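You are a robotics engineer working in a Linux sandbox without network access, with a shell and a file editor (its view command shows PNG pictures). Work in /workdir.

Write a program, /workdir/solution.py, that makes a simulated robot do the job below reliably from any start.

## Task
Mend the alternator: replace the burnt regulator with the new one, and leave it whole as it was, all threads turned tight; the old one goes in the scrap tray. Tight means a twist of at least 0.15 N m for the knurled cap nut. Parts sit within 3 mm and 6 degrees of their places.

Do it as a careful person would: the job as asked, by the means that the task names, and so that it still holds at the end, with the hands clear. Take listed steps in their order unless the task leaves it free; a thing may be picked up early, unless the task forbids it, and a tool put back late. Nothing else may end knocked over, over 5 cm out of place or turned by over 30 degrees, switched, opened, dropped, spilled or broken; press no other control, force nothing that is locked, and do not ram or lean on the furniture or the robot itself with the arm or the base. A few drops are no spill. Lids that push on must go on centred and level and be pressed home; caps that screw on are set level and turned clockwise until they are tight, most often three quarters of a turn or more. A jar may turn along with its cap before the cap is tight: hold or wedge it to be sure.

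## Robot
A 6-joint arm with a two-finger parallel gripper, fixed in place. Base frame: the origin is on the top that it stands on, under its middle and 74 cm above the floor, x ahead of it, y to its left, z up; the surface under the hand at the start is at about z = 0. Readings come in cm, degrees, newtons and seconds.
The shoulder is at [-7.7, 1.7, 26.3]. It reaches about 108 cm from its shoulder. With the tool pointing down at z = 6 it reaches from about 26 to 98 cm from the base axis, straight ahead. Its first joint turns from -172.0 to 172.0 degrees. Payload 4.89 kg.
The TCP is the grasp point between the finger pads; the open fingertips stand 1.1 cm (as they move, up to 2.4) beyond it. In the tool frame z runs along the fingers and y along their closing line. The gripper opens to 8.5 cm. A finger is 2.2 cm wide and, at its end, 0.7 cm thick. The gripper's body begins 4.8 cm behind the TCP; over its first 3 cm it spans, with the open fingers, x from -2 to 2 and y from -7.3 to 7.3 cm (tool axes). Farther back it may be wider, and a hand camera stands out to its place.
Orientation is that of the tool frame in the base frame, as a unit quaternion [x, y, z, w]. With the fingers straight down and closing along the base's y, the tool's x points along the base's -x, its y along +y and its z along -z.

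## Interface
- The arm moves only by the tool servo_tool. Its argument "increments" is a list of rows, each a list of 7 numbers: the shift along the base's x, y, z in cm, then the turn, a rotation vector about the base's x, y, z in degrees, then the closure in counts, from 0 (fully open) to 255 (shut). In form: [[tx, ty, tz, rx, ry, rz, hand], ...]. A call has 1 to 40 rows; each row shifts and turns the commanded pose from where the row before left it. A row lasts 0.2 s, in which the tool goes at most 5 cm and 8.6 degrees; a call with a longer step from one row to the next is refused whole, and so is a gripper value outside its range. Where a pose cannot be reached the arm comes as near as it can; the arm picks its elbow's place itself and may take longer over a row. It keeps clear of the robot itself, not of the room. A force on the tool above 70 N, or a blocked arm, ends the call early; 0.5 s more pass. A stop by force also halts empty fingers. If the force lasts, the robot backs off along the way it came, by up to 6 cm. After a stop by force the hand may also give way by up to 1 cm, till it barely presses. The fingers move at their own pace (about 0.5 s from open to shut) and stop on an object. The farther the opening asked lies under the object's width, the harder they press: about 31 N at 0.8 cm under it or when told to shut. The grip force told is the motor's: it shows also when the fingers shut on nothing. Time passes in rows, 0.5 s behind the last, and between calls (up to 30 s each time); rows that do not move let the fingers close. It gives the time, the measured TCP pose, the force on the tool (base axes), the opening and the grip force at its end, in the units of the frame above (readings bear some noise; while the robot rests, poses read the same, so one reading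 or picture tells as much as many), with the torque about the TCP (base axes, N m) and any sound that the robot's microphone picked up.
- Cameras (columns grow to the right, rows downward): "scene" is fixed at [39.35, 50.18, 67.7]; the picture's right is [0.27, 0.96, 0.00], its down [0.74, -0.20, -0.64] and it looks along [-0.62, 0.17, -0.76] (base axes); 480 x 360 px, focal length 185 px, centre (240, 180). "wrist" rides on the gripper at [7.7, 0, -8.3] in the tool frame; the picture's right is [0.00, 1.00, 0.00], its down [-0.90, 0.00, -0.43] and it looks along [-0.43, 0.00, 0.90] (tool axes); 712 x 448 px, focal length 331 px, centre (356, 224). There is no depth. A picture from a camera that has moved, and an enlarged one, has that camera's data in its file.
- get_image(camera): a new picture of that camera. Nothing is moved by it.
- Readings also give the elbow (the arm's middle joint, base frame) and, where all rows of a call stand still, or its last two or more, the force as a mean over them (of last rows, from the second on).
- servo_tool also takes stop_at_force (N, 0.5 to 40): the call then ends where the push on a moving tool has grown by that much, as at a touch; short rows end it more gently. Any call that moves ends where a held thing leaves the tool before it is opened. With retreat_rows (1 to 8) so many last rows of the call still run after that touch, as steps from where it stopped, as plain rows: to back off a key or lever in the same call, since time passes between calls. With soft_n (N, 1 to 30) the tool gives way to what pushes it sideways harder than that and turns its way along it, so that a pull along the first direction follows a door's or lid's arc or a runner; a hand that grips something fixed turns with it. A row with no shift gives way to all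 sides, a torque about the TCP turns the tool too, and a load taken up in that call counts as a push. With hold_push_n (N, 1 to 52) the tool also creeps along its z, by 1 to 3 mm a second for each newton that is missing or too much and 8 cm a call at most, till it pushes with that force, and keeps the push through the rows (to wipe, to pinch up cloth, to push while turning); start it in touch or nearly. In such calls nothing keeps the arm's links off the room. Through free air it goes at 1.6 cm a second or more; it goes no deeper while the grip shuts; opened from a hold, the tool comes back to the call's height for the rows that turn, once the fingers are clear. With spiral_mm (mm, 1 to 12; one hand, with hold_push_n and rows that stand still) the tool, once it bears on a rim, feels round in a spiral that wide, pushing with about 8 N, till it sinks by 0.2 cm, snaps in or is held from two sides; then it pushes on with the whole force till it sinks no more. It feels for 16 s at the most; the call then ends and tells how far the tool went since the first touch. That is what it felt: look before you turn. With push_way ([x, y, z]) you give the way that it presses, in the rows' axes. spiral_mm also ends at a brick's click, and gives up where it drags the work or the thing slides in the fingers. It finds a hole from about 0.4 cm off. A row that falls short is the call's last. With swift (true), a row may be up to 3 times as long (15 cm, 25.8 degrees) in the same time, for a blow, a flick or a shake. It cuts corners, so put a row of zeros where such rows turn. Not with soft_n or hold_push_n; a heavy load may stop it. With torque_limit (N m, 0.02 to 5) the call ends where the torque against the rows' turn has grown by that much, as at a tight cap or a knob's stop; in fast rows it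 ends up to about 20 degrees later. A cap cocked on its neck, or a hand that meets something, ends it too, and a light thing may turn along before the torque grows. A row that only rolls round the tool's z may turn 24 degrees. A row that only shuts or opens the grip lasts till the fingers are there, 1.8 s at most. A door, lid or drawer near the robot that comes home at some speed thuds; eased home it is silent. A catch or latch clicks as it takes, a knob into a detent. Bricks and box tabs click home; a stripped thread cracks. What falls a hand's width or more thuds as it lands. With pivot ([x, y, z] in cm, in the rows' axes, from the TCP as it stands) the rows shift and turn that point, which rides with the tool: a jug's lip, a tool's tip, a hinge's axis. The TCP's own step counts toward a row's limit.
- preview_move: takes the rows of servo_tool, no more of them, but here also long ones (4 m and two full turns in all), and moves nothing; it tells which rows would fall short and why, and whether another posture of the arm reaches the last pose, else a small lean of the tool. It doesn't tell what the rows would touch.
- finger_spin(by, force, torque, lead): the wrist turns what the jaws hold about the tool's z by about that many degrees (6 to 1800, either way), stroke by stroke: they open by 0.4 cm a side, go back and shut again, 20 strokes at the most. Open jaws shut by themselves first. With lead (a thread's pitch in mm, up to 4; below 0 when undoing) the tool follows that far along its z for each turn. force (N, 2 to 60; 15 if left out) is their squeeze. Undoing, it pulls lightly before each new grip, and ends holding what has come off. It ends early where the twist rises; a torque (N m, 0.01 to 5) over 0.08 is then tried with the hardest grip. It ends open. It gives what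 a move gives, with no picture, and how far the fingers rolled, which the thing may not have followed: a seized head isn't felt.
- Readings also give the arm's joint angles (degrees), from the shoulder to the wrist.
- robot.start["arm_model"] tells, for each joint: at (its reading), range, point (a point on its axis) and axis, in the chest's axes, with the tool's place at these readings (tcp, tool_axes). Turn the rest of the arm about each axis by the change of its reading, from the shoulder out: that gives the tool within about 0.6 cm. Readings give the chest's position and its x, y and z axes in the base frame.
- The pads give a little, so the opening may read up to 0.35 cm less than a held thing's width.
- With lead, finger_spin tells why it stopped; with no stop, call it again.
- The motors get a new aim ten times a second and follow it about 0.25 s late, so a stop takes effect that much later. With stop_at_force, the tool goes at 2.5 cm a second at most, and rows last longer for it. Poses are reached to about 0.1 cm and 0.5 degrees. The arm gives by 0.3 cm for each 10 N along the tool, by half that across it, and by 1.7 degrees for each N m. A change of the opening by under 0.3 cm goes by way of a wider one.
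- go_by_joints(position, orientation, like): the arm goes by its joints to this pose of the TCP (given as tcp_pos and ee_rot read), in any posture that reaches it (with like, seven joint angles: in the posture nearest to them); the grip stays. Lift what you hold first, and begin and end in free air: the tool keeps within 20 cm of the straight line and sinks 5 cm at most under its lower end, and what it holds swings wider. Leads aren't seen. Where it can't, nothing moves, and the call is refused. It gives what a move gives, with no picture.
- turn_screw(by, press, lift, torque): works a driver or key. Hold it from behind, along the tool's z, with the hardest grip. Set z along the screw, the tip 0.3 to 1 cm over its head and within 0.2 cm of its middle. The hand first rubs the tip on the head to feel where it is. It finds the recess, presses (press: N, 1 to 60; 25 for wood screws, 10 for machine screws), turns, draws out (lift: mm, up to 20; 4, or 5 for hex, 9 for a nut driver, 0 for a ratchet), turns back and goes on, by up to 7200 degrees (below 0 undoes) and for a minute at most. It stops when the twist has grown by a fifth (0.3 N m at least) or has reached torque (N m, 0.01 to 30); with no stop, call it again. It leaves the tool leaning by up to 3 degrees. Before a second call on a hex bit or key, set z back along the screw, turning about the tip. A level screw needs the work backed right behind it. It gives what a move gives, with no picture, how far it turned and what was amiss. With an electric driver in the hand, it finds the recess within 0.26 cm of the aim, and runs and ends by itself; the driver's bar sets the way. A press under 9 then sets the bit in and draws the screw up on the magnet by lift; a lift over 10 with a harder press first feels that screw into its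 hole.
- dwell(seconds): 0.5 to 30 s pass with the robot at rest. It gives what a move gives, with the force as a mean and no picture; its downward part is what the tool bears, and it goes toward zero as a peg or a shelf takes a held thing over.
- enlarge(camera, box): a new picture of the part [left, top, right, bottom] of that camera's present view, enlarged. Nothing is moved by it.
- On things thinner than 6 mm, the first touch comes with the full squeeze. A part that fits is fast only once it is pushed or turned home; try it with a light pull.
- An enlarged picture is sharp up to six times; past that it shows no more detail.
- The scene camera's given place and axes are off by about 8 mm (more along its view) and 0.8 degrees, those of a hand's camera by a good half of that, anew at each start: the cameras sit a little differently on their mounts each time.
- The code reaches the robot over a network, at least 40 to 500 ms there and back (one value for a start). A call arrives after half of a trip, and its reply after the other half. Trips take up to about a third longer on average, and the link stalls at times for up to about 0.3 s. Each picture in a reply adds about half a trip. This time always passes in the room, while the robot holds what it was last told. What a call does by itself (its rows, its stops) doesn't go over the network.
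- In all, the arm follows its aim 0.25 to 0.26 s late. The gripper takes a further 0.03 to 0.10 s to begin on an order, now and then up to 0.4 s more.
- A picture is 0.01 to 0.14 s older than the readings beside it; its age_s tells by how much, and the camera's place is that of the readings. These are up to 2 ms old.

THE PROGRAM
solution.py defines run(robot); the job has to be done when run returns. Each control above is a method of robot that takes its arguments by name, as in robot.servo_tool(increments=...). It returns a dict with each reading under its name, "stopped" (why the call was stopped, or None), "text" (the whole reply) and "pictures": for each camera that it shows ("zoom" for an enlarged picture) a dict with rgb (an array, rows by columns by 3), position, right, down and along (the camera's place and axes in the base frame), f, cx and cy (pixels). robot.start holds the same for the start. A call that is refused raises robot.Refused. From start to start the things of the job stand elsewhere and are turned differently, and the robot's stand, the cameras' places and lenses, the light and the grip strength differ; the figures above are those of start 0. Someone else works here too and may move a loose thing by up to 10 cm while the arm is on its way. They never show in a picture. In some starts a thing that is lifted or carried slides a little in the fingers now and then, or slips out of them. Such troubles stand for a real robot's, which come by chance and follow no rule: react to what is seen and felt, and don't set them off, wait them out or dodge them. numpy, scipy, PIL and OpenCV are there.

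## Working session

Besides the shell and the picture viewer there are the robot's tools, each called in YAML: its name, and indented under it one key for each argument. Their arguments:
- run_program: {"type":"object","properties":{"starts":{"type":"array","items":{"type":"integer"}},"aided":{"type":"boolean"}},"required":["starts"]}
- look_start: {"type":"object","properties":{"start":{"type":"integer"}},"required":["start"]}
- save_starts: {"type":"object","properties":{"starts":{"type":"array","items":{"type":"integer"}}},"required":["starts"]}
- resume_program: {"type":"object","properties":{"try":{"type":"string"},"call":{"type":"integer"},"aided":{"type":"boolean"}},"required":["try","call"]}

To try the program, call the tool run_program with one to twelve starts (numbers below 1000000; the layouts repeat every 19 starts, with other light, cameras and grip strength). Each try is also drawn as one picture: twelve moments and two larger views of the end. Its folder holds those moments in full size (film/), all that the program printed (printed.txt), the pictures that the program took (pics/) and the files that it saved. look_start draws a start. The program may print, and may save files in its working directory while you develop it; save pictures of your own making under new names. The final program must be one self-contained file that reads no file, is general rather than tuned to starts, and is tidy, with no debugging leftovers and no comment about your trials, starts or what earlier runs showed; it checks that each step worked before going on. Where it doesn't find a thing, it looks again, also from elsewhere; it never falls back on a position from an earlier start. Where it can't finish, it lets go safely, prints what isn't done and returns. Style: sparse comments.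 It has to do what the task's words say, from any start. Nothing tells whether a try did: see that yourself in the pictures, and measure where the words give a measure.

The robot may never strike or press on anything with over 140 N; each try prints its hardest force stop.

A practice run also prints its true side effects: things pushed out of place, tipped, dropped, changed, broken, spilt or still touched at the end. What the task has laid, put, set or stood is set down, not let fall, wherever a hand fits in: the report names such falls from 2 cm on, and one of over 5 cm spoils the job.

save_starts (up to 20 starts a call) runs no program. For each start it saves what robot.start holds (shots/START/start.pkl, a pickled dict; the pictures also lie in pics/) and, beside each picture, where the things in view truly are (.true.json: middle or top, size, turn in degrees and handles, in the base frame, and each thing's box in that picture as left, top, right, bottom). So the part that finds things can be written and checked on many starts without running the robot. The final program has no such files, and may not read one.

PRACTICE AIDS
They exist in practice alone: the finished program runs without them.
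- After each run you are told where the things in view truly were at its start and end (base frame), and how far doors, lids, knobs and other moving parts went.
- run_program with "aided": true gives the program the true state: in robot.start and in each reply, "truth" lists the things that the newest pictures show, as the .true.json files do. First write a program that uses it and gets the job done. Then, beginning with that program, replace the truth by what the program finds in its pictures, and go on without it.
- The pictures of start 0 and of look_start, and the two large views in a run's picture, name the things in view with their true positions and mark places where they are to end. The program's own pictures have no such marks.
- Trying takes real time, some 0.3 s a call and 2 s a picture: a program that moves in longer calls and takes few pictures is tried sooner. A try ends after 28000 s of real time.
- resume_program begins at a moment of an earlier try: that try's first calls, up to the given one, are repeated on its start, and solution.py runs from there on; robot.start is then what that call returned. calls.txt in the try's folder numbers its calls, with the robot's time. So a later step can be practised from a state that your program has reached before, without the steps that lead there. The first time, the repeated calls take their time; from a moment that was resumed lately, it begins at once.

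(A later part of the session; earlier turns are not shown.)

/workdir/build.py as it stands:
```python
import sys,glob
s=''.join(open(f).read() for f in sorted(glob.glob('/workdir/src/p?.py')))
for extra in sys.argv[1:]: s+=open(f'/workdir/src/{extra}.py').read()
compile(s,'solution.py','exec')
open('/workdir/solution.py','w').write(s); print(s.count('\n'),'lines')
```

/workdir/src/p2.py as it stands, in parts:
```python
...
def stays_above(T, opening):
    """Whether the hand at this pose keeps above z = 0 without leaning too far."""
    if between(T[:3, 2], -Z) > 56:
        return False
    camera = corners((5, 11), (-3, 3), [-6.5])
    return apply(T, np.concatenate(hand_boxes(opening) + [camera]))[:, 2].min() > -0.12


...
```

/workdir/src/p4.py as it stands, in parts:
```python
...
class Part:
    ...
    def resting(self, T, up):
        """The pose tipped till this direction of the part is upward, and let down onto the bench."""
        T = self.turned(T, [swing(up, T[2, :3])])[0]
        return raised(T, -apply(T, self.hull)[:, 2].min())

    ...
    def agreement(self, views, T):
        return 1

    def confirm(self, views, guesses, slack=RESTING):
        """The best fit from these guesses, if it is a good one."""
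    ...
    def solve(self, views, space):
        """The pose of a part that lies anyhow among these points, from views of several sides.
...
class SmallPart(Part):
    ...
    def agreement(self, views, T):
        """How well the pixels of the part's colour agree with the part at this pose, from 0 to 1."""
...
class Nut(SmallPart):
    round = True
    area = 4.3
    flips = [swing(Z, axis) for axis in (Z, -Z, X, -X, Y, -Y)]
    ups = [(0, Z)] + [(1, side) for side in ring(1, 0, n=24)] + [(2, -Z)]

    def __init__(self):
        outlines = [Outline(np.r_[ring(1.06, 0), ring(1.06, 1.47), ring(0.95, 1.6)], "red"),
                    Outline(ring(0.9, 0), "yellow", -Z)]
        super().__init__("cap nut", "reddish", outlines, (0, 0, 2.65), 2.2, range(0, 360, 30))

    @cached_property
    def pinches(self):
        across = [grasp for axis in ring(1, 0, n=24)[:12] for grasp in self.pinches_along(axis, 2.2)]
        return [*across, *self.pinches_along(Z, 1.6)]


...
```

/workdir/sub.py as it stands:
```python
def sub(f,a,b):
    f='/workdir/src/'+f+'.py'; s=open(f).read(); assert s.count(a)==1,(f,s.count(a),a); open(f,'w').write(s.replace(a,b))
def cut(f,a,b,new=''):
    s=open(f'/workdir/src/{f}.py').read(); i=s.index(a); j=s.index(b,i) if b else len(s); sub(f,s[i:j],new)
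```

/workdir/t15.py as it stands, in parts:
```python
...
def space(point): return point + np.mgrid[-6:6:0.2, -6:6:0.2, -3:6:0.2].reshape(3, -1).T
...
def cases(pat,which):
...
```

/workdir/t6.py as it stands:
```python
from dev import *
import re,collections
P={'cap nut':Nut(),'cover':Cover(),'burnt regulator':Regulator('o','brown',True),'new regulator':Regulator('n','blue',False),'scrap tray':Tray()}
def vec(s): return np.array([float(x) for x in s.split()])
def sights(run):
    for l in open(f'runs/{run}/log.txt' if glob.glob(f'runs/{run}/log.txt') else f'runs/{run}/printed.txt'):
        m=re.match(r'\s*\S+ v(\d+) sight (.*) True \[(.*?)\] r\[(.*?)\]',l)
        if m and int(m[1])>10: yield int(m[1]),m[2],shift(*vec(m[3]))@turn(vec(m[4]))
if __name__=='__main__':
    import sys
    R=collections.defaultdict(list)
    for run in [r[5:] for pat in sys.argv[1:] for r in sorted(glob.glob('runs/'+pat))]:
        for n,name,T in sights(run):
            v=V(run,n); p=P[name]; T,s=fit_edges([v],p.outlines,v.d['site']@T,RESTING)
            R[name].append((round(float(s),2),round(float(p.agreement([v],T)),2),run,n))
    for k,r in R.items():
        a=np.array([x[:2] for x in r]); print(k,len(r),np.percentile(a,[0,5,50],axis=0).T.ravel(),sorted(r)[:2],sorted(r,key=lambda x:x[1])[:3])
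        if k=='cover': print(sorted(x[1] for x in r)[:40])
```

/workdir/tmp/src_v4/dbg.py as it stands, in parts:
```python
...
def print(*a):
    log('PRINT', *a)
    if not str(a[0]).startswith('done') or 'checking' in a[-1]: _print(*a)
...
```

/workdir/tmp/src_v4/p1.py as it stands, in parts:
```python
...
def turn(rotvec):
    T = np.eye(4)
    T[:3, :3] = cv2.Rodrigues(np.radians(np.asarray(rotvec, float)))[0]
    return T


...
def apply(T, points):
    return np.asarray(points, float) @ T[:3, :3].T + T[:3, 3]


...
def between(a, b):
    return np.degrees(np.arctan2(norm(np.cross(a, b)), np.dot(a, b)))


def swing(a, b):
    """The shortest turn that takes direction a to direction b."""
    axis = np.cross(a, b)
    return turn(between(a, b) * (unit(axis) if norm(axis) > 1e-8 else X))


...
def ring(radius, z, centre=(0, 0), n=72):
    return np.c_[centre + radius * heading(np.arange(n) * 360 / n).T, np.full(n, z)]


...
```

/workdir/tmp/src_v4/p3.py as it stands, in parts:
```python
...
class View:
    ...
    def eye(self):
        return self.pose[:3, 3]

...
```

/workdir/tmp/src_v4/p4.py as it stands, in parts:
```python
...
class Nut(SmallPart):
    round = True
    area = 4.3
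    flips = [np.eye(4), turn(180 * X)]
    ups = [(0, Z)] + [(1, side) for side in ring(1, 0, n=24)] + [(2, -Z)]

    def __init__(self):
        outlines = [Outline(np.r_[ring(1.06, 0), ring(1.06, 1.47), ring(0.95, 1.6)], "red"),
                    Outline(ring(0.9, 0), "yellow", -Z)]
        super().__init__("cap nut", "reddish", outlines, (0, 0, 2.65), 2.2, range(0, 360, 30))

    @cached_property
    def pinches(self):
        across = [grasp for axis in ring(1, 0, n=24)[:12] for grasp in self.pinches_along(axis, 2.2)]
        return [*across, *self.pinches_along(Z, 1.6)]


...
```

```bash
cd /workdir && sed -n 261,520p src/p6.py; cat src/dbg.py src/x3.py src/x4.py
```

```text
            if not self.look_for(part) and not hidden:
                self.locate(part)
                hidden = norm(apply(planned, part.middle) - part.centre) < 0.3
            elif gap(planned, part.pose) < 0.6 and norm(rotvec_of(inv(planned) @ part.pose)) < 10:
                T = part.pose @ grasp.tool
                arm.settle(backed(T, 2.6))
                if arm.feel(T, 6, step=0.35) and gap(arm.pose, T) > 0.25:
                    self.blocked.append(backed(T, HOVER))
                    raise Trouble(f"the fingers met something on their way to the {part.name}")
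                return
        raise Trouble(f"the {part.name} does not stay where it was seen")

    def pick(self, part, seat=None):
        arm = self.arm
        self.reach_for(part, seat)
        hold = inv(arm.pose) @ part.pose
        if self.stud_under(part) is None:
            arm.grip(0)
        else:
            self.unscrew()
        if abs(arm.opening - self.grasp.width) > 0.45:
            raise Trouble(f"the fingers did not get hold of the {part.name}")
        self.held, self.hold = part, shift(0, -(hold @ self.grasp.tool)[1, 3], 0) @ hold
        self.check_hold(slid=False)
        if arm.feel(backed(arm.aim, 5 if part is self.cover else 3.5), 25, step=0.45):
            arm.feel(part.pose @ inv(self.hold), 8)
            self.release(part.pose)
            raise Trouble(f"the {part.name} does not come free")
        self.blocked.clear()

    def check_hold(self, slid=True):
        """Sees how the part sits in the fingers."""
        part, tool = self.held, self.arm.pose
        view = self.eyes.look(part.surroundings(tool @ self.hold))
        pivot = tool @ shift(0, 0, 1.6)
        twist = 8 * (part is self.cover) + 0.3 * (not part.round)
        fits = [fit_edges([view], part.outlines, tool @ self.hold, np.array(slack), pivot)
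                for slack in [(0.2, 0.05, 0.005, 0.05, 0.1, twist), (0.3, 0.05, 0.2, 0.3, 5, twist)][:1 + slid]]
        T, support = fits[0]
        if gap(T, tool @ self.hold) > 0.06 or support < fits[-1][1] - 0.05:
            T, support = fits[-1]
        if support > 0.45:
            self.hold = inv(tool) @ T
        elif slid:
            raise Trouble(f"the {part.name} does not sit in the fingers as it should")

    def carry(self, goals, height):
        """Takes the held part to this height over the easiest of the goals, and gives that goal."""
        goal = self.easiest(goals, lambda T: [T @ inv(self.hold)], self.held, self.grasp.width + SPARE)
        self.travel(raised(goal, height) @ inv(self.hold))
        self.check_hold()
        return goal

    def lower(self, goal, force, step=0.12):
        """Lets the held part down till it bears. Tells how far above the goal that is."""
        T = goal @ inv(self.hold)
        self.arm.feel(raised(T, -0.45), force, step)
        return (self.arm.pose - T)[2, 3]

    def release(self, T):
        self.disturbed.discard(self.held)
        self.held.pose, self.held = T, None
        self.arm.grip(self.grasp.width + SPARE)
        self.arm.move(backed(self.arm.aim, 3), 1.5)

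    def set_down(self, goals):
        part, goal = self.held, self.carry(goals, 3.5)
        self.arm.move(raised(goal, 3.5) @ inv(self.hold))
        if self.arm.feel(raised(goal, 0.7) @ inv(self.hold), 5, step=0.4) or self.lower(goal, 4) > 0.5:
            self.bench.mark(self.arm.pose @ self.hold, part.radius)
            raise Trouble(f"the {part.name} met something before it was down")
        self.release(goal)

    def laid(self, place):
        """Poses of the held part resting at this place, as nearly upright as the grasp allows."""
        rest = self.held.resting(np.eye(4), self.grasp.up)
        rest = shift(*-apply(rest, self.held.middle)[:2], 0) @ rest
        return [place @ turn(yaw * Z) @ rest for yaw in ALL_ROUND]

    def park(self):
        """Sets the held part on the bare bench. One that is not yet upright must lie so that it can be righted."""
        def helps(T):
            with suppress(NoWay):
                return self.grasp.flaw < REGRASP or self.choose_grasp(part, T).flaw < self.grasp.flaw - REGRASP / 2

        part = self.held
        spots = self.bench.free_spots(part, apply(self.arm.pose @ self.hold, part.middle))
        spots.sort(key=lambda spot: norm(spot[:2] - self.arm.foot) < 40 + part.radius / 2)
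        for spot in spots[:80:4]:
            with suppress(NoWay):
                return self.set_down(list(filter(helps, self.laid(shift(*spot)))))
        raise Trouble(f"there is no free place for the {part.name}")

    def scrap(self):
        self.locate(self.tray)
        self.set_down([T for x in (0, -1, 1) for T in self.laid(self.tray.pose @ shift(x, 0, TRAY_FLOOR))])

    def make_room(self, part):
        """Moves away the loose parts that lie close beside this one."""
        for other in self.nuts + [self.cover, self.new]:
            apart = cdist(apply(other.pose, other.skin), apply(part.pose, part.skin)).min()
            if other is not part and apart < 2.5 and max(part.centre[2], other.centre[2]) < 2.5:
                self.locate(other)
                try:
                    self.pick(other)
                except NoWay:
                    continue
                self.park()
                self.locate(part)

    def insert(self, seat, height):
        """Sets the held part onto its pins or studs, feeling round if it stands on top of them."""
        arm, part = self.arm, self.held
        if self.grasp.flaw:
            return self.park()
        goal = self.carry([self.site @ seat @ turn(yaw * Z) for yaw in (ALL_ROUND if part.round else [0])], height)
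        for x, y, _ in np.r_[np.zeros((2, 3)), ring(0.09, 0, n=6), ring(0.18, 0, n=10)]:
            tried = shift(x, y, 0) @ goal
            arm.settle(raised(tried, height) @ inv(self.hold))
            for force in (5, 12):
                left = self.lower(tried, force, step=0.15)
                if left < (0.17 if part.round else 0.3):
                    return self.release(goal)
            height = left + 0.5
            arm.move(raised(arm.aim, 0.6))
            self.check_hold()
        raise Trouble(f"the {part.name} does not go onto its seat")

    def unscrew(self):
        arm = self.arm
        for _ in range(8):
            why = arm.spin(by=-1800, lead=-PITCH, force=30)
            if "come off" in why:
                return
            if "nothing" in why:
                break
            if why:
                arm.grip(self.grasp.width + 1)
                arm.move(arm.rolled(arm.aim, 20))
                arm.grip(0)
                arm.move(arm.rolled(arm.aim, -20))
        raise Trouble("a cap nut did not come off")

    def screw_on(self, nut, seat):
        """Runs the nut down its stud, then nips it with the most twist that the fingers can give."""
        arm = self.arm
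        self.reach_for(nut)
        if self.stud_under(nut) is not seat:
            raise Trouble("a cap nut has left its stud")
        nut.pose = self.site @ seat
        home = nut.pose @ self.grasp.tool
        for _ in range(8):
            if arm.spin(by=1800, lead=PITCH, force=35, torque=SNUG) or arm.pose[2, 3] < home[2, 3] - 0.1:
                arm.grip(self.grasp.width + 1)
                arm.settle(arm.rolled(home, arm.roll(arm.aim)))
                if any("rose to the torque" in arm.spin(by=60, force=60, torque=twist) for twist in TIGHT):
                    return self.disturbed.discard(nut)
        raise Trouble("a cap nut did not turn tight")

    def back_off(self):
        """Frees the hand after a step that went wrong."""
        arm = self.arm
        if self.held and arm.opening > EMPTY:
            with suppress(Trouble):
                return self.park()
        if self.held:
            with suppress(Dropped):
                if arm.opening > EMPTY:
                    arm.feel(raised(arm.aim, -arm.aim[2, 3]), 4, step=0.3)
            T = arm.pose @ self.hold
            height = BODY_TOP if self.off_axis(T[:3, 3]) < BODY_RADIUS + 1 else 0
            self.held.pose, self.held = flat(*T[:2, 3], height, bearing(T[:3, 0])), None
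        arm.grip(min(arm.opening + 1, FULL_OPENING))
        arm.move(backed(arm.aim, 3), 1.5)

    # ---- the steps

    def persist(self, part, done, act):
        """Acts till the part is seen as it should be. One that fell or was knocked is set down anew."""
        for _ in range(16):
            self.locate(part)
            if part not in self.disturbed and done():
                return
            try:
                act()
            except Trouble as trouble:
                print(f"{trouble}; looking again")
                self.disturbed |= {part, self.held or part}
                self.back_off()
        raise Trouble(f"the {part.name} could not be brought to its place")

    def bring(self, part, deliver, seat=None):
        if part in self.disturbed and part is not self.cover:
            self.make_room(part)
        self.pick(part, seat)
        deliver()

    def take_off(self, part):
        self.persist(part, lambda: part.centre[2] < 4 and tilt_of(part.pose) < 5, lambda: self.bring(part, self.park))

    def scrap_old(self):
        def done():
            if self.old.centre[2] > 4:
                return False
            self.locate(self.tray)
            return self.in_tray(apply(self.old.pose, self.old.hull))

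        self.persist(self.old, done, lambda: self.bring(self.old, self.scrap))

    def fit(self, part, seat, height):
        self.persist(part, lambda: self.is_at(part, seat), lambda: self.bring(part, lambda: self.insert(seat, height), seat))

    def fasten(self, nut, seat):
        def act():
            nonlocal tight
            if self.stud_under(nut) is seat:
                self.screw_on(nut, seat)
                tight = True
            else:
                self.bring(nut, lambda: self.insert(raised(seat, THREAD_START - COVER_TOP), 1.5))
                tight = False

        tight = False
        self.persist(nut, lambda: tight and self.is_at(nut, seat), act)

    def stand_clear(self):
        self.arm.move(raised(self.arm.aim, max(HIGH - self.arm.aim[2, 3], 0)))

    def find_things(self):
        self.survey()
        for part in (self.new, self.tray):
            if part.pose is None:
                self.locate(part)
            self.bench.clear(part.pose, part.radius + 2)

    def steps(self):
        return [("finding the things", self.find_things),
                ("taking off the cap nuts", lambda: [self.take_off(nut) for nut in self.nuts]),
                ("taking off the cover", lambda: self.take_off(self.cover)),
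                ("putting the burnt regulator in the scrap tray", self.scrap_old),
                ("fitting the new regulator", lambda: self.fit(self.new, REGULATOR_SEAT, 3)),
                ("fitting the cover", lambda: self.fit(self.cover, COVER_SEAT, 5)),
                ("tightening the cap nuts", lambda: [self.fasten(*pair) for pair in zip(self.nuts, NUT_SEATS)]),
                ("checking the scrap tray", self.scrap_old)]


def run(robot):
    job = Job(robot)
    steps = job.steps()
    try:
        while steps:
            steps[0][1]()
            print("done:", steps.pop(0)[0])
    except (Trouble, robot.Refused) as trouble:
        print(f"stopped: {trouble}\nnot done: {', '.join(name for name, _ in steps)}")
        with suppress(Trouble, robot.Refused):
            job.back_off()
    with suppress(Trouble, robot.Refused):
        job.stand_clear()


# ---- DEV ONLY
import pickle, time, traceback
np.set_printoptions(suppress=True, precision=2, linewidth=200)
D = dict(n=0, job=None, truth=None)
def _p(T):
    return None if T is None else '%s r%s' % (T[:3, 3].round(2), rotvec_of(T).round(1))
def _loc(T):
    j = D['job']
    return _p(inv(j.site) @ T if j.site is not None and T is not None else T)
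def log(*a):
    with open('log.txt', 'a') as f: _print('%6.1f' % D['job'].arm.reading['time'], *a, file=f)
_print = print
def print(*a):
    log('PRINT', *a)
    if not str(a[0]).startswith('done') or 'checking' in a[-1]: _print(*a)
def _true(part):
    key = {'cover': 'cover', 'cap nut': 'nut', 'scrap tray': 'scrap tray'}.get(part.name, 'regulator')
    j = D['job']
    ts = [t for t in D['truth'] or [] if key in t['name'] and 'centre' in t]
    if part.pose is not None: ts = sorted(ts, key=lambda t: norm(t['centre'] - (part.centre if j.held is not part else j.arm.pose[:3, 3])))[:1]
    return ['T%s y%s t%s' % (apply(inv(j.site), t['centre']).round(2), round(wrap(t['yaw'] - bearing(j.site[:, 0]))), t.get('tilt')) for t in ts]
def _wrap(cls, name, after=None, before=None):
    f = getattr(cls, name)
    def g(self, *a, **k):
        if before: before(self, *a, **k)
        r = f(self, *a, **k)
        if after: after(self, r, *a, **k)
        return r
    setattr(cls, name, g)
class _Robot:
    def __init__(s, r): s.r = r; s.start = r.start; s.Refused = r.Refused
    def __getattr__(s, n):
        def f(**k):
            out = getattr(s.r, n)(**k)
            if n in ('get_image', 'enlarge'):
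                D['truth'] = out.get('truth'); D['pic'] = list(out['pictures'].values())[0]
            elif n == 'preview_move':
                if out.get('would fall short'): log('   preview:', out['would fall short'][:110])
            else:
                st = out.get('stopped')
                if n == 'finger_spin' or out.get('heard') or (st and "row's line" not in st) or 'out of reach' in out['text'] or 'spiral_mm' in k:
                    known = ('time', 'ee_rot', 'joint angles', 'elbow', 'chest', 'joints allow')
                    log('   >', n, {a: b for a, b in k.items() if a != 'increments'}, ' | '.join(l for l in out['text'].split('\n') if not l.startswith(known)))
            return out
        return f
def _save(e, view, *a, **k):
    D['n'] += 1; j = D['job']; p = dict(D['pic'])
    p['rgb'] = cv2.imencode('.jpg', p['rgb'], [cv2.IMWRITE_JPEG_QUALITY, 97, cv2.IMWRITE_JPEG_SAMPLING_FACTOR, 0x111111])[1]
    pickle.dump(dict(pic=p, pose=view.pose, gains=e.gains['wrist'], tool=view.tool, opening=view.opening, truth=D['truth'], site=j.site,
                     poses=[q.pose for q in j.parts], held=j.parts.index(j.held) if j.held else None, hold=j.hold, time=j.arm.reading['time']), open('v%03d.pkl' % D['n'], 'wb'))
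_fit = fit_edges
def fit_edges(*a, **k):
    r = _fit(*a, **k); D.setdefault('sup', []).append(round(float(r[1]), 2)); return r
def _sup():
    return D.pop('sup', [])[:8]
_wrap(Eyes, 'look', _save)
_wrap(Job, '__init__', lambda j, r, *a: D.update(job=j))
_wrap(Eyes, 'calibrate', lambda e, r, *a: log('site', _p(r), 'mount', e.mount[:3, 3]))
_wrap(Job, 'sight', lambda j, r, part, *a, **k: log('v%d sight' % D['n'], part.name, r, _loc(part.pose), _sup(), *_true(part)))
_wrap(Job, 'check_hold', lambda j, r, *a, **k: log('v%d hold' % D['n'], j.held.name, _p(j.hold @ j.grasp.tool), 'w', j.arm.opening, _sup(), 'at', _loc(j.arm.pose @ j.hold), *_true(j.held)))
_wrap(Job, 'lower', lambda j, r, goal, *a, **k: log('lower left %.2f' % r, 'off', _p(inv(goal) @ j.arm.pose @ j.hold), 'F', j.arm.reading['wrist_force'], 'touch', bool(j.arm.reading['stopped'])))
_wrap(Job, 'find_things', lambda j, r: pickle.dump((j.site, j.bench.columns(None)), open('bench.pkl', 'wb')))
_wrap(Job, 'examine', lambda j, r, part, point: log('v%d examine' % D['n'], part.name, apply(inv(j.site), point).round(1), r, _loc(part.pose), 'c', apply(inv(j.site), part.centre).round(2), _sup(), *_true(part)))
_wrap(Job, 'choose_grasp', lambda j, g, part, pose, *a: g.flaw and a and log('pinch', 'flaw %.1f' % g.flaw, 'up', g.up, 'lean %.0f' % between((pose @ g.tool)[:3, 2], -Z)))
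_run = run
def run(robot):
    t = time.process_time()
    try:
        _run(_Robot(robot))
    finally:
        log('END cpu %.0f' % (time.process_time() - t))

class _Dropper:
    def __init__(s, r):
        s.r = r; s.start = r.start; s.Refused = r.Refused
        s.rng = np.random.default_rng(int(r.start['pictures']['scene']['rgb'].sum())); s.left = None; s.count = {}
    def __getattr__(s, n): return getattr(s.r, n)
    def servo_tool(s, increments, **k):
        j = D['job']
        if j is None or not j.held or s.left is None or j.arm.opening_asked: return s.r.servo_tool(increments=increments, **k)
        for i, row in enumerate(increments):
            s.left -= norm(row[:3])
            if s.left < 0:
                s.left = None; c = 255 * (1 - (j.arm.opening + 1.0) / 8.5)
                out = s.r.servo_tool(increments=increments[:i] + [r[:6] + [c] for r in increments[i:i + 2]])
                s.r.dwell(seconds=1.0); log('INJECTED DROP', j.held.name, 'tool at', apply(inv(j.site), out['tcp_pos']).round(1))
                s.r.servo_tool(increments=[[0, 0, 2.5, 0, 0, 0, c]])
                out = s.r.servo_tool(increments=[[0] * 6 + [255]]); out['stopped'] = 'the held thing left the tool'
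                return out
        return s.r.servo_tool(increments=increments, **k)
_run2 = run
def run(robot):
    d = _Dropper(robot)
    def arm_drop(j, r, part, *a):
        key = (id(part), j.is_at(j.new, REGULATOR_SEAT)); d.left = None
        if d.count.get(key, 0) < (2 if part is j.new else 3 if part is j.cover else 1) and not j.grasp.flaw and (part is not j.cover or COVER_DROPS):
            d.count[key] = d.count.get(key, 0) + 1; d.left = d.rng.uniform(0, 17) + (0 if part.centre[2] > 8 else 14)
    _wrap(Job, 'pick', arm_drop)
    _run2(d)
COVER_DROPS = True

def run(robot):
    arm = Arm(robot); b0 = bearing(arm.aim[:2, 3] - arm.foot)
    for b in (b0, b0-40, b0 + 40, 0):
        line = []
        for z in (3, 8, 12, 16, 18, 20, 22, 24, 26, 28, 30, 32, 34, 36, 40):
            lo, hi = 20, 52
            for _ in range(7):
                r = (lo + hi) / 2
                T = arm.rolled(shift(*(arm.foot + r * heading(b)), z) @ pointing_down(0, 0, 0, 0), 90)
                try: ok = not robot.preview_move(increments=arm.rows(arm.arc(arm.aim, T, np.linspace(.25, 1, 4)))).get('would fall short')
                except robot.Refused: ok = False
                lo, hi = (lo, r) if ok else (r, hi)
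            line.append('%d:%.1f' % (z, hi))
        print(round(b), *line)
```

```bash
cd /workdir && nproc && python3 - <<'E'
from sub import *
sub('p4',"    flips = [np.eye(4), turn(180 * X)]\n    ups = [(0, Z)] + [(1, side)","    flips = [swing(Z, axis) for axis in (Z, -Z, X, -X, Y, -Y)]\n    ups = [(0, Z)] + [(1, side)")
E
(timeout 550 python3 t15.py '01[89]*' 'nut' > tmp/n1.txt 2>&1 &) ; timeout 550 python3 t15.py '022*' 'nut' > tmp/n2.txt 2>&1; sleep 5; cat tmp/n1.txt tmp/n2.txt
```

```text
2
018_start14 19 cap nut True err 0.0 y-175 t180 ag 0.92 | true y 81 t 180 2.5
018_start14 26 cap nut True err 0.1 y115 t90 ag 0.94 | true y 46 t 90 2.5
018_start14 33 cap nut True err 0.0 y96 t90 ag 0.96 | true y 72 t 90 2.7
018_start14 40 cap nut True err 0.1 y-85 t90 ag 0.95 | true y -83 t 90 2.2
018_start14 47 cap nut True err 0.0 y-164 t90 ag 0.94 | true y -92 t 90 2.2
018_start14 54 cap nut True err 0.0 y37 t0 ag 0.96 | true y 99 t 0 1.7
018_start14 67 cap nut True None | true y -77 t 90 1.7
018_start14 94 cap nut True err 0.1 y-108 t90 ag 0.96 | true y 113 t 90 1.7
018_start14 102 cap nut True err 0.1 y32 t90 ag 0.95 | true y -99 t 90 1.7
022_start14 17 cap nut True err 0.1 y37 t0 ag 0.97 | true y -11 t 0 2.5
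022_start14 28 cap nut True err 0.0 y38 t0 ag 0.97 | true y 110 t 0 2.0
022_start15 17 cap nut True err 0.1 y27 t0 ag 0.95 | true y 49 t 0 1.8
022_start15 28 cap nut True err 0.1 y79 t0 ag 0.96 | true y 140 t 0 2.1
022_start16 19 cap nut True err 0.1 y62 t90 ag 0.94 | true y -100 t 90 2.1
022_start16 34 cap nut True err 0.0 y-99 t0 ag 0.96 | true y 152 t 0 1.8
022_start17 40 cap nut False err 0.1 y-77 t180 ag 0.85 | true y -135 t 180 2.2
```

```bash
cd /workdir && cat t12.py; grep -n "v6[5-9] " runs/018_start14/log.txt | cut -c1-250; ls runs | tr '\n' ' '; cat > t16.py <<'E'
from t15 import *
run,n,name='018_start14',67,'cap nut'
for r,m in cases(run,'nut'):
    if int(m[1])==n:
        vs=[V(run,k) for k in (n-2,n-1,n)]; s=vs[0].d['site']; p=P[m[2]]; p.pose=np.eye(4); pt=apply(s,vec(m[3]))
        import t6
        g=p.confirm.__func__.__globals__
        f=g['fit_edges']
        def ff(views,o,T,*a,**k):
            r=f(views,o,T,*a,**k); print(apply(inv(s)@T,p.middle).round(2),(inv(s)@T)[:3,2].round(2),'->',apply(inv(s)@r[0],p.middle).round(2),(inv(s)@r[0])[:3,2].round(2),round(r[1],2),round(p.agreement(views,r[0]),2)); return r
        g['fit_edges']=ff
        p.solve(vs,space(pt)); print(m[5])
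E
python3 t16.py
```

```text
from t6 import *
import sys
def show(cases,cols=3):
    ims=[]
    for run,n,k in cases:
        v=V(run,n); im=img(v)
        if k is not None:
            p=[P['cap nut'],P['cap nut'],P['cover'],P['scrap tray'],P['burnt regulator'],P['new regulator']][k]
            T=v.d['poses'][k] if v.d['held']!=k else v.tool@v.d['hold']
            im=draw(v,p.outlines,T); im[~v.open]//=2
        im=cv2.resize(im,(534,336),interpolation=cv2.INTER_AREA); cv2.putText(im,f'{run} {n}',(5,15),0,0.5,(255,255,255)); ims.append(im)
    ims+=[ims[0]*0]*(-len(ims)%cols)
    cv2.imwrite('tmp/a.png',np.vstack([np.hstack(ims[i:i+cols]) for i in range(0,len(ims),cols)]))
if __name__=='__main__':
  show([('019_start14',61,5),('019_start14',65,5),('019_start14',70,5),('019_start16',57,4),('019_start16',69,4),('019_start16',146,5),('019_start16',44,None),('019_start16',45,None),('019_start16',47,4)])
69: 802.4 v67 examine cap nut [13.  20.5  0.8] True [12.06 19.57  0.98] r[46.6 84.9 62.9] c [12.84 19.74  0.97] [0.8, 0.83, 0.46, 0.29, 0.68, 0.61, 0.47, 0.31] T[12.89 19.72  1.1 ] y-77 t90
71: 815.1 v68 sight cap nut True [12.1  19.65  0.98] r[46.2 85.2 63.3] [0.99] T[12.89 19.72  1.1 ] y-77 t90
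73: 828.0 v69 sight cap nut True [12.1  19.57  0.98] r[46.5 85.  62.9] [0.91] T[12.89 19.72  1.1 ] y-77 t90
002_start3 003_start3 004_start3 005_start3 006_start3 007_start3 008_start3 009_start3 010_start0 010_start12 010_start18 010_start4 010_start5 010_start6 011_start3 012_start3 012_start4 012_start6 013_start0 013_start1 013_start12 013_start7 014_start2 014_start8 015_start2 015_start8 015_start9 016_start10 016_start11 016_start13 017_start10 017_start11 017_start13 018_start14 018_start15 018_start16 018_start17 019_start14 019_start15 019_start16 019_start18 020_start15 021_start14 021_start15 022_start14 022_start15 022_start16 022_start17 023_start19 023_start20 023_start21 023_start24 023_start26 023_start27 023_start28 023_start31 023_start33 023_start34 023_start35 023_start36 [-37.01  21.46   0.8 ] [0. 0. 1.] -> [-37.01  21.46   0.8 ] [0. 0. 1.] 0.0 0.0
[12.84 19.74  1.04] [-0.03 -0.16  0.99] -> [12.88 19.74  1.18] [-0.01 -0.19  0.98] 0.52 0.79
[12.84 19.74  1.04] [ 0.03  0.16 -0.99] -> [12.84 19.75  1.09] [ 0.02  0.18 -0.98] 0.29 0.23
[12.84 19.74  1.04] [-0.83  0.55  0.06] -> [12.92 19.62  1.54] [-0.79  0.61  0.03] 0.39 0.69
[12.84 19.74  1.04] [ 0.83 -0.55 -0.06] -> [12.9  19.7   1.49] [ 0.71 -0.7   0.04] 0.4 0.73
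[12.84 19.74  1.04] [-0.55 -0.82 -0.15] -> [12.9  19.69  1.7 ] [-0.62 -0.78 -0.12] 0.37 0.7
[12.84 19.74  1.04] [0.55 0.82 0.15] -> [12.85 19.68  1.45] [0.71 0.69 0.12] 0.36 0.73
12.89 19.72  1.1 
```

```bash
cd /workdir && python3 - <<'E'
from sub import *
sub('p4',"(Z, -Z, X, -X, Y, -Y)]","(Z, -Z, *ring(1, 0, n=8))]")
E
(timeout 550 python3 t15.py '01[89]*' '.' > tmp/n1.txt 2>&1 &) ; timeout 550 python3 t15.py '02[23]*' '.' > tmp/n2.txt 2>&1; sleep 5; cat tmp/n1.txt tmp/n2.txt
```

```text
018_start14 19 cap nut True err 0.0 y-175 t180 ag 0.92 | true y 81 t 180 2.5
018_start14 26 cap nut True err 0.1 y-132 t90 ag 0.94 | true y 46 t 90 2.8
018_start14 33 cap nut True err 0.0 y96 t90 ag 0.96 | true y 72 t 90 2.7
018_start14 40 cap nut True err 0.1 y-85 t90 ag 0.95 | true y -83 t 90 2.4
018_start14 47 cap nut True err 0.0 y-166 t90 ag 0.94 | true y -92 t 90 2.9
018_start14 54 cap nut True err 0.0 y37 t0 ag 0.96 | true y 99 t 0 2.5
018_start14 67 cap nut True err 0.1 y139 t90 ag 0.95 | true y -77 t 90 1.9
018_start14 94 cap nut True err 0.1 y-134 t90 ag 0.96 | true y 113 t 90 2.4
018_start14 102 cap nut True err 0.1 y81 t90 ag 0.96 | true y -99 t 90 2.0
018_start14 109 cap nut True err 0.1 y-171 t90 ag 0.95 | true y 56 t 90 2.1
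018_start14 116 cap nut True err 0.0 y-147 t0 ag 0.96 | true y -174 t 0 2.3
018_start14 132 burnt regulator False err 0.1 y0 t0 ag 0.90 | true y 0 t 0 5.6
018_start14 145 new regulator False err 0.1 y-123 t0 ag 0.97 | true y -123 t 0 3.1
018_start14 153 new regulator True err 0.1 y-28 t90 ag 0.89 | true y -29 t 90 3.4
018_start14 160 new regulator True err 0.1 y-28 t90 ag 0.89 | true y -29 t 90 3.1
018_start14 174 new regulator True err 0.0 y-28 t90 ag 0.89 | true y -28 t 90 2.9
022_start14 17 cap nut True err 0.1 y37 t0 ag 0.97 | true y -11 t 0 2.3
022_start14 28 cap nut True err 0.0 y38 t0 ag 0.97 | true y 110 t 0 1.8
022_start14 41 cover False err 0.0 y0 t0 ag 0.98 | true y 0 t 0 3.9
022_start14 78 cover False err 0.0 y89 t59 ag 0.88 | true y 90 t 60 4.0
022_start15 17 cap nut True err 0.1 y27 t0 ag 0.95 | true y 49 t 0 2.1
022_start15 28 cap nut True err 0.1 y79 t0 ag 0.96 | true y 140 t 0 1.9
022_start15 46 cover True err 0.0 y-10 t12 ag 0.98 | true y -11 t 11 3.8
022_start15 62 burnt regulator True err 0.1 y-3 t90 ag 0.86 | true y -4 t 90 4.0
022_start15 83 new regulator True err 0.0 y-46 t0 ag 0.98 | true y -46 t 0 3.2
022_start15 91 new regulator True err 0.0 y67 t90 ag 0.90 | true y 67 t 90 2.6
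022_start15 121 cover False err 0.0 y-9 t163 ag 0.75 | true y 2 t 163 4.3
022_start16 19 cap nut True err 0.1 y64 t90 ag 0.94 | true y -100 t 90 2.2
022_start16 34 cap nut True err 0.0 y-99 t0 ag 0.96 | true y 152 t 0 2.0
022_start17 40 cap nut False err 0.1 y-77 t180 ag 0.85 | true y -135 t 180 2.6
```

```bash
cd /workdir && sleep 100; tail -n +17 tmp/n1.txt; cat > t17.py <<'E'
from t6 import *
import collections
c=P['cover']
print(len(c.pinches))
cnt=collections.Counter((g.width,int(g.flaw//20)) for g in c.pinches); print(cnt)
for rank,up in c.ups:
    rest=c.resting(np.eye(4),up)
    ok=[g for g in c.pinches if stays_above(rest@g.tool,g.width)]
    print(rank,up.round(2),len(ok),[(g.width,round(g.flaw,1),round(between((rest@g.tool)[:3,2],-Z))) for g in sorted(ok,key=lambda g:g.flaw)[:8]])
E
python3 t17.py
```

```text
018_start15 25 cap nut True err 0.1 y144 t90 ag 0.96 | true y 88 t 90 3.0
018_start15 32 cap nut True err 0.1 y62 t90 ag 0.96 | true y 92 t 90 2.1
018_start15 39 cap nut True err 0.1 y76 t90 ag 0.95 | true y 96 t 90 2.3
018_start15 46 cap nut True err 0.1 y-40 t90 ag 0.95 | true y 123 t 90 2.3
018_start15 53 cap nut True err 0.0 y80 t90 ag 0.95 | true y 150 t 90 2.0
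018_start15 60 cap nut True err 0.0 y-156 t0 ag 0.96 | true y -56 t 0 2.1
018_start15 72 cap nut True err 0.1 y-139 t0 ag 0.96 | true y -25 t 0 2.1
018_start15 88 burnt regulator False err 0.0 y0 t0 ag 0.90 | true y 1 t 0 5.0
018_start15 102 new regulator True err 0.0 y-110 t0 ag 0.97 | true y -110 t 0 3.2
018_start15 113 new regulator True err 0.1 y101 t180 ag 0.96 | true y 101 t 180 3.4
018_start15 120 new regulator True err 0.0 y101 t90 ag 0.91 | true y 101 t 90 2.7
018_start15 127 new regulator True err 0.0 y-49 t0 ag 0.97 | true y -49 t 0 3.5
018_start15 134 new regulator True err 0.1 y-36 t0 ag 0.96 | true y -36 t 0 2.8
018_start16 19 cap nut True err 0.0 y-143 t180 ag 0.94 | true y 92 t 180 2.0
018_start16 26 cap nut True err 0.0 y-125 t90 ag 0.96 | true y 144 t 90 2.0
018_start16 33 cap nut True err 0.0 y-84 t90 ag 0.95 | true y -87 t 90 2.0
018_start16 40 cap nut True err 0.1 y-75 t90 ag 0.94 | true y -77 t 90 2.0
018_start16 47 cap nut True err 0.1 y91 t90 ag 0.96 | true y -67 t 90 2.1
018_start16 54 cap nut True err 0.1 y-124 t90 ag 0.95 | true y -62 t 90 3.0
018_start16 61 cap nut True err 0.1 y10 t90 ag 0.95 | true y -58 t 90 2.9
018_start16 68 cap nut True err 0.0 y160 t0 ag 0.97 | true y -68 t 0 2.0
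018_start16 80 cap nut True err 0.0 y-175 t0 ag 0.97 | true y 158 t 0 2.0
018_start16 98 burnt regulator False err 6.9 y24 t180 ag 0.88 | true y -50 t 0 4.7
019_start14 17 cap nut True err 0.0 y-166 t0 ag 0.96 | true y 22 t 0 2.1
019_start14 28 cap nut True err 0.0 y38 t0 ag 0.97 | true y 121 t 0 1.8
019_start14 44 burnt regulator True err 0.0 y0 t0 ag 0.90 | true y 0 t 0 4.6
019_start14 57 new regulator True err 0.1 y-113 t0 ag 0.98 | true y -114 t 0 2.9
019_start14 64 new regulator True err 0.0 y-52 t0 ag 0.95 | true y -53 t 0 4.0
019_start15 28 cap nut True err 0.0 y30 t180 ag 0.91 | true y 156 t 180 1.9
019_start16 17 cap nut True err 0.1 y130 t0 ag 0.97 | true y 54 t 0 2.0
019_start16 28 cap nut True err 0.1 y77 t0 ag 0.96 | true y -22 t 0 2.0
019_start16 46 burnt regulator True err 0.1 y-55 t103 ag 0.77 | true y 125 t 90 3.6
019_start16 56 burnt regulator True err 0.0 y-49 t90 ag 0.83 | true y -50 t 90 3.3
019_start16 134 new regulator True err 0.0 y-170 t0 ag 0.97 | true y -171 t 0 2.9
019_start16 145 new regulator True err 0.1 y-26 t90 ag 0.88 | true y -26 t 90 3.0
019_start18 19 cap nut True err 0.0 y-27 t90 ag 0.94 | true y 116 t 90 3.0
019_start18 34 cap nut True err 0.0 y59 t0 ag 0.96 | true y 117 t 0 1.9
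019_start18 54 burnt regulator True err 0.0 y3 t0 ag 0.83 | true y 4 t 0 2.7
019_start18 69 new regulator True err 0.1 y83 t90 ag 0.90 | true y 83 t 90 2.5
019_start18 83 new regulator True err 0.0 y-49 t0 ag 0.97 | true y -50 t 0 3.4
019_start18 105 cap nut True err 0.1 y-36 t90 ag 0.95 | true y -101 t 90 2.7
019_start18 131 cap nut True err 0.1 y-106 t0 ag 0.96 | true y 134 t 0 1.9
76
Counter({(2.4, 0): 60, (0.5, 2): 12, (0.5, 1): 4})
0 [0. 0. 1.] 60 [(2.4, np.float64(1.0), 0), (2.4, np.float64(1.0), 0), (2.4, np.float64(1.0), 0), (2.4, np.float64(1.0), 0), (2.4, np.float64(1.0), 0), (2.4, np.float64(1.0), 0), (2.4, np.float64(1.0), 0), (2.4, np.float64(1.0), 0)]
1 [-0. -1. -0.] 5 [(2.4, np.float64(2.2), 53), (0.5, np.float64(22.8), 54), (0.5, np.float64(22.8), 54), (0.5, np.float64(22.8), 54), (0.5, np.float64(22.8), 54)]
2 [ 0.    0.29 -0.96] 16 [(0.5, np.float64(22.8), 53), (0.5, np.float64(22.8), 53), (0.5, np.float64(22.8), 53), (0.5, np.float64(22.8), 53), (0.5, np.float64(41.0), 1), (0.5, np.float64(41.0), 1), (0.5, np.float64(41.0), 1), (0.5, np.float64(41.0), 1)]
```

```bash
cd /workdir && sed -e "s/(2 if part is j.new else 3 if part is j.cover else 1)/(2 if part is j.cover else 0)/" src/x3.py > src/x5.py && python3 build.py dbg x5
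```

```text
1664 lines
```

run_program:
  starts: [0,1,2,3,4,5,6,7,14,15]
  aided: true

```text
start 0: the program ran to its end; ended at 1399 s after 538 calls; force stops 0; side effects: alt cover was dropped, not set down; picture: runs/024_start0/film.png
truly, at the start (base frame, cm): regulator middle [32.4, 59.9, 1.1], turned 71.0 degrees; alternator cover middle [21.5, 52.0, 13.7], turned 90.0 degrees; knurled cap nut middle [21.5, 47.8, 14.9], turned 90.0 degrees; knurled cap nut middle [21.5, 56.2, 14.9], turned 90.0 degrees; alt scrap top [23.9, 83.6, 0.4], turned 69.0 degrees
truly, at the end (base frame, cm): alternator cover middle [21.5, 52.0, 13.7], turned 90.0 degrees; knurled cap nut middle [21.5, 47.8, 14.9], turned 137.0 degrees; knurled cap nut middle [21.5, 56.2, 14.9], turned -114.0 degrees; burnt regulator middle [24.0, 83.0, 1.5], turned -141.0 degrees; alt scrap top [23.9, 83.6, 0.4], turned 69.0 degrees; leaflet middle [3.3, 86.6, 13.3], turned 103.0 degrees; scrap tray middle [23.9, 83.6, 1.4], turned 69.0 degrees
a part slipped out of the fingers; looking again
a part slipped out of the fingers; looking again
a part slipped out of the fingers; looking again
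done: checking the scrap tray

start 1: the program ran to its end; ended at 1641 s after 589 calls; force stops 0; side effects: alt cover was dropped, not set down; picture: runs/024_start1/film.png
truly, at the start (base frame, cm): regulator middle [45.2, 34.3, 1.1], turned 27.0 degrees; alternator cover middle [37.8, 21.6, 13.7], turned 45.0 degrees; knurled cap nut middle [34.9, 18.6, 14.9], turned 45.0 degrees; knurled cap nut middle [40.8, 24.5, 14.9], turned 45.0 degrees; alt scrap top [67.1, 33.1, 0.4], turned 55.0 degrees
truly, at the end (base frame, cm): alternator cover middle [37.8, 21.5, 13.7], turned 44.0 degrees; knurled cap nut middle [34.9, 18.6, 14.9], turned 69.0 degrees; knurled cap nut middle [40.8, 24.5, 14.9], turned -76.0 degrees; burnt regulator middle [66.9, 33.4, 1.5], turned 24.0 degrees; alt scrap top [67.1, 33.1, 0.4], turned 55.0 degrees; scrap tray middle [67.1, 33.1, 1.4], turned 55.0 degrees
a part slipped out of the fingers; looking again
a part slipped out of the fingers; looking again
a part slipped out of the fingers; looking again
done: checking the scrap tray

start 2: the program ran to its end; ended at 780 s after 351 calls; force stops 0; side effects: none; picture: runs/024_start2/film.png
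truly, at the start (base frame, cm): regulator middle [8.4, 68.4, 1.1], turned 48.0 degrees; alternator cover middle [16.5, 52.0, 13.7], turned 90.0 degrees; knurled cap nut middle [16.5, 47.8, 14.9], turned 90.0 degrees; knurled cap nut middle [16.5, 56.2, 14.9], turned 90.0 degrees; alt scrap top [20.0, 75.8, 0.4], turned 157.0 degrees; scrap tray middle [20.0, 75.8, 1.4], turned 157.0 degrees
truly, at the end (base frame, cm): regulator middle [19.1, 52.0, 12.1], turned 90.0 degrees; alternator cover middle [-6.7, 18.3, 2.0], turned 151.0 degrees; knurled cap nut middle [25.6, 36.4, 0.8], turned 95.0 degrees; knurled cap nut middle [31.5, 57.6, 0.8], turned -164.0 degrees; burnt regulator middle [19.7, 75.6, 1.5], turned 127.0 degrees; alt scrap top [20.0, 75.8, 0.4], turned 157.0 degrees
a part slipped out of the fingers; looking again
a part slipped out of the fingers; looking again
stopped: the cover is nowhere to be seen
not done: fitting the cover, tightening the cap nuts, checking the scrap tray

start 3: the program ran to its end; ended at 2272 s after 997 calls; force stops 1, the hardest at 70 N; side effects: alt cover was dropped, not set down; picture: runs/024_start3/film.png
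truly, at the start (base frame, cm): regulator middle [13.2, 61.4, 1.1], turned 52.0 degrees; alternator cover middle [16.5, 47.0, 13.7], turned 90.0 degrees; knurled cap nut middle [16.5, 42.8, 14.9], turned 90.0 degrees; knurled cap nut middle [16.5, 51.2, 14.9], turned 90.0 degrees; alt scrap top [27.4, 73.1, 0.4], turned 59.0 degrees
truly, at the end (base frame, cm): alternator cover middle [16.5, 47.0, 13.7], turned 89.0 degrees; knurled cap nut middle [16.5, 51.2, 14.9], turned 151.0 degrees; burnt regulator middle [27.0, 73.1, 1.5], turned 89.0 degrees; alt scrap top [27.4, 73.1, 0.4], turned 59.0 degrees; scrap tray middle [27.4, 73.1, 1.4], turned 59.0 degrees
a part slipped out of the fingers; looking again
the arm was stopped on its way; looking again
a part slipped out of the fingers; looking again
a part slipped out of the fingers; looking again
a part slipped out of the fingers; looking again
a part slipped out of the fingers; looking again
the arm was stopped on its way; looking again
a part slipped out of the fingers; looking again
done: checking the scrap tray

start 4: the program ran to its end; ended at 687 s after 220 calls; force stops 0; side effects: alt cover on the floor; picture: runs/024_start4/film.png
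truly, at the start (base frame, cm): regulator middle [26.7, -65.2, 1.1], turned -154.0 degrees; alternator cover middle [23.5, -52.0, 13.7], turned -90.0 degrees; knurled cap nut middle [23.5, -47.8, 14.9], turned -90.0 degrees; knurled cap nut middle [23.5, -56.2, 14.9], turned -90.0 degrees; alt scrap top [13.6, -81.2, 0.4], turned -78.0 degrees
truly, at the end (base frame, cm): regulator middle [26.7, -65.2, 1.1], turned -154.0 degrees; alternator cover middle [-64.9, -19.0, -71.3], turned -146.0 degrees; knurled cap nut middle [26.3, -36.2, 0.8], turned -26.0 degrees; knurled cap nut middle [14.5, -67.6, 0.8], turned -124.0 degrees; burnt regulator middle [20.9, -52.0, 12.1], turned -90.0 degrees; alt scrap top [13.6, -81.2, 0.4], turned -78.0 degrees; leaflet middle [53.2, -79.2, 13.3], turned -96.0 degrees; work gloves middle [64.4, -36.1, 1.3], turned -98.0 degrees
a part slipped out of the fingers; looking again
stopped: the cover is nowhere to be seen
not done: taking off the cover, putting the burnt regulator in the scrap tray, fitting the new regulator, fitting the cover, tightening the cap nuts, checking the scrap tray

start 5: the program ran to its end; ended at 1517 s after 563 calls; force stops 0; side effects: none; picture: runs/024_start5/film.png
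truly, at the start (base frame, cm): regulator middle [35.2, 74.8, 1.1], turned -155.0 degrees; alternator cover middle [21.5, 52.0, 13.7], turned 90.0 degrees; knurled cap nut middle [21.5, 47.8, 14.9], turned 90.0 degrees; knurled cap nut middle [21.5, 56.2, 14.9], turned 90.0 degrees; alt scrap top [23.6, 77.2, 0.4], turned 74.0 degrees; work gloves middle [-19.4, 36.2, 1.3], turned 82.0 degrees; leaflet middle [0.3, 78.3, 13.3], turned 90.0 degrees
truly, at the end (base frame, cm): alternator cover middle [21.6, 52.0, 13.7], turned 89.0 degrees; knurled cap nut middle [21.5, 47.8, 14.9], turned 137.0 degrees; knurled cap nut middle [21.5, 56.2, 14.9], turned -112.0 degrees; burnt regulator middle [23.2, 77.2, 1.5], turned 104.0 degrees; alt scrap top [23.6, 77.2, 0.4], turned 74.0 degrees; scrap tray middle [23.6, 77.2, 1.4], turned 74.0 degrees; leaflet middle [0.3, 78.3, 13.3], turned 90.0 degrees
a part slipped out of the fingers; looking again
the cover does not stay where it was seen; looking again
the cover does not sit in the fingers as it should; looking again
a part slipped out of the fingers; looking again
a part slipped out of the fingers; looking again
done: checking the scrap tray

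start 6: the program ran to its end; ended at 1668 s after 814 calls; force stops 0; side effects: none; picture: runs/024_start6/film.png
truly, at the start (base frame, cm): regulator middle [50.1, -27.5, 1.1], turned -144.0 degrees; alternator cover middle [37.0, -21.5, 13.7], turned 0.0 degrees; knurled cap nut middle [32.8, -21.5, 14.9], turned 0.0 degrees; knurled cap nut middle [41.2, -21.5, 14.9], turned 0.0 degrees; alt scrap top [56.6, -15.8, 0.4], turned -33.0 degrees; leaflet middle [59.5, 12.6, 13.3], turned 6.0 degrees; scrap tray middle [56.6, -15.8, 1.4], turned -33.0 degrees
truly, at the end (base frame, cm): alternator cover middle [36.9, -21.5, 13.7], turned 0.0 degrees; knurled cap nut middle [32.8, -21.5, 14.9], turned -9.0 degrees; knurled cap nut middle [41.2, -21.5, 14.9], turned -168.0 degrees; burnt regulator middle [56.7, -15.1, 1.5], turned -5.0 degrees; alt scrap top [56.8, -15.5, 0.4], turned -36.0 degrees; scrap tray middle [56.8, -15.5, 1.4], turned -36.0 degrees; leaflet middle [59.5, 12.6, 13.3], turned 6.0 degrees
a part slipped out of the fingers; looking again
the arm was stopped on its way; looking again
the cover does not sit in the fingers as it should; looking again
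a part slipped out of the fingers; looking again
a part slipped out of the fingers; looking again
the cover does not sit in the fingers as it should; looking again
done: checking the scrap tray

start 7: the program ran to its end; ended at 1785 s after 1010 calls; force stops 1, the hardest at 77 N; side effects: none; picture: runs/024_start7/film.png
truly, at the start (base frame, cm): regulator middle [64.4, -34.0, 1.1], turned -32.0 degrees; alternator cover middle [53.4, -20.2, 13.7], turned -45.0 degrees; knurled cap nut middle [50.4, -17.2, 14.9], turned -45.0 degrees; knurled cap nut middle [56.4, -23.1, 14.9], turned -45.0 degrees; alt scrap top [60.3, -46.5, 0.4], turned -98.0 degrees
truly, at the end (base frame, cm): regulator middle [51.6, -22.0, 12.1], turned -45.0 degrees; knurled cap nut middle [45.7, -7.9, 0.8], turned 4.0 degrees; knurled cap nut middle [46.6, -34.8, 0.8], turned -64.0 degrees; burnt regulator middle [60.6, -46.3, 1.5], turned -68.0 degrees; alt scrap top [60.3, -46.5, 0.4], turned -98.0 degrees; scrap tray middle [60.3, -46.5, 1.4], turned -98.0 degrees
a part slipped out of the fingers; looking again
a part slipped out of the fingers; looking again
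the cover does not sit in the fingers as it should; looking again
a part slipped out of the fingers; looking again
a part slipped out of the fingers; looking again
the cover does not stay where it was seen; looking again
a part slipped out of the fingers; looking again
a part slipped out of the fingers; looking again
stopped: the cover is nowhere to be seen
not done: fitting the cover, tightening the cap nuts, checking the scrap tray

start 14: the program ran to its end; ended at 640 s after 209 calls; force stops 0; side effects: alt cover on the floor; pressed on yard fence with the arm or base; picture: runs/024_start14/film.png
truly, at the start (base frame, cm): regulator middle [61.7, -36.5, 1.1], turned -156.0 degrees; alternator cover middle [37.0, -21.5, 13.7], turned 0.0 degrees; alt scrap top [60.3, -13.7, 0.4], turned -4.0 degrees; leaflet middle [60.0, 10.3, 13.3], turned 1.0 degrees; scrap tray middle [60.3, -13.7, 1.4], turned -4.0 degrees
truly, at the end (base frame, cm): regulator middle [61.7, -36.5, 1.1], turned -156.0 degrees; alternator cover middle [99.9, -69.6, -72.0], turned 137.0 degrees; knurled cap nut middle [31.7, -36.5, 0.8], turned -25.0 degrees; knurled cap nut middle [52.0, -26.9, 0.8], turned 113.0 degrees; burnt regulator middle [37.0, -24.1, 12.1], turned 0.0 degrees; alt scrap top [60.3, -13.7, 0.4], turned -4.0 degrees; leaflet middle [60.0, 10.3, 13.3], turned 1.0 degrees; scrap tray middle [60.3, -13.7, 1.4], turned -4.0 degrees; work gloves middle [21.2, 19.4, 1.3], turned -8.0 degrees
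a part slipped out of the fingers; looking again
stopped: the cover is nowhere to be seen
not done: taking off the cover, putting the burnt regulator in the scrap tray, fitting the new regulator, fitting the cover, tightening the cap nuts, checking the scrap tray

start 15: the program ran to its end; ended at 1759 s after 893 calls; force stops 0; side effects: none; picture: runs/024_start15/film.png
truly, at the start (base frame, cm): regulator middle [19.1, 61.1, 1.1], turned -20.0 degrees; alternator cover middle [11.5, 47.0, 13.7], turned 90.0 degrees; knurled cap nut middle [11.5, 42.8, 14.9], turned 90.0 degrees; knurled cap nut middle [11.5, 51.2, 14.9], turned 90.0 degrees; alt scrap top [8.0, 65.3, 0.4], turned 64.0 degrees; scrap tray middle [8.0, 65.3, 1.4], turned 64.0 degrees
truly, at the end (base frame, cm): burnt regulator middle [8.8, 66.6, 1.5], turned 89.0 degrees; alt scrap top [9.1, 66.6, 0.4], turned 59.0 degrees; scrap tray middle [9.1, 66.6, 1.4], turned 59.0 degrees; leaflet middle [-14.5, 83.1, 13.3], turned 78.0 degrees
a part slipped out of the fingers; looking again
the arm was stopped on its way; looking again
the cover does not sit in the fingers as it should; looking again
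a part slipped out of the fingers; looking again
a part slipped out of the fingers; looking again
done: checking the scrap tray
```

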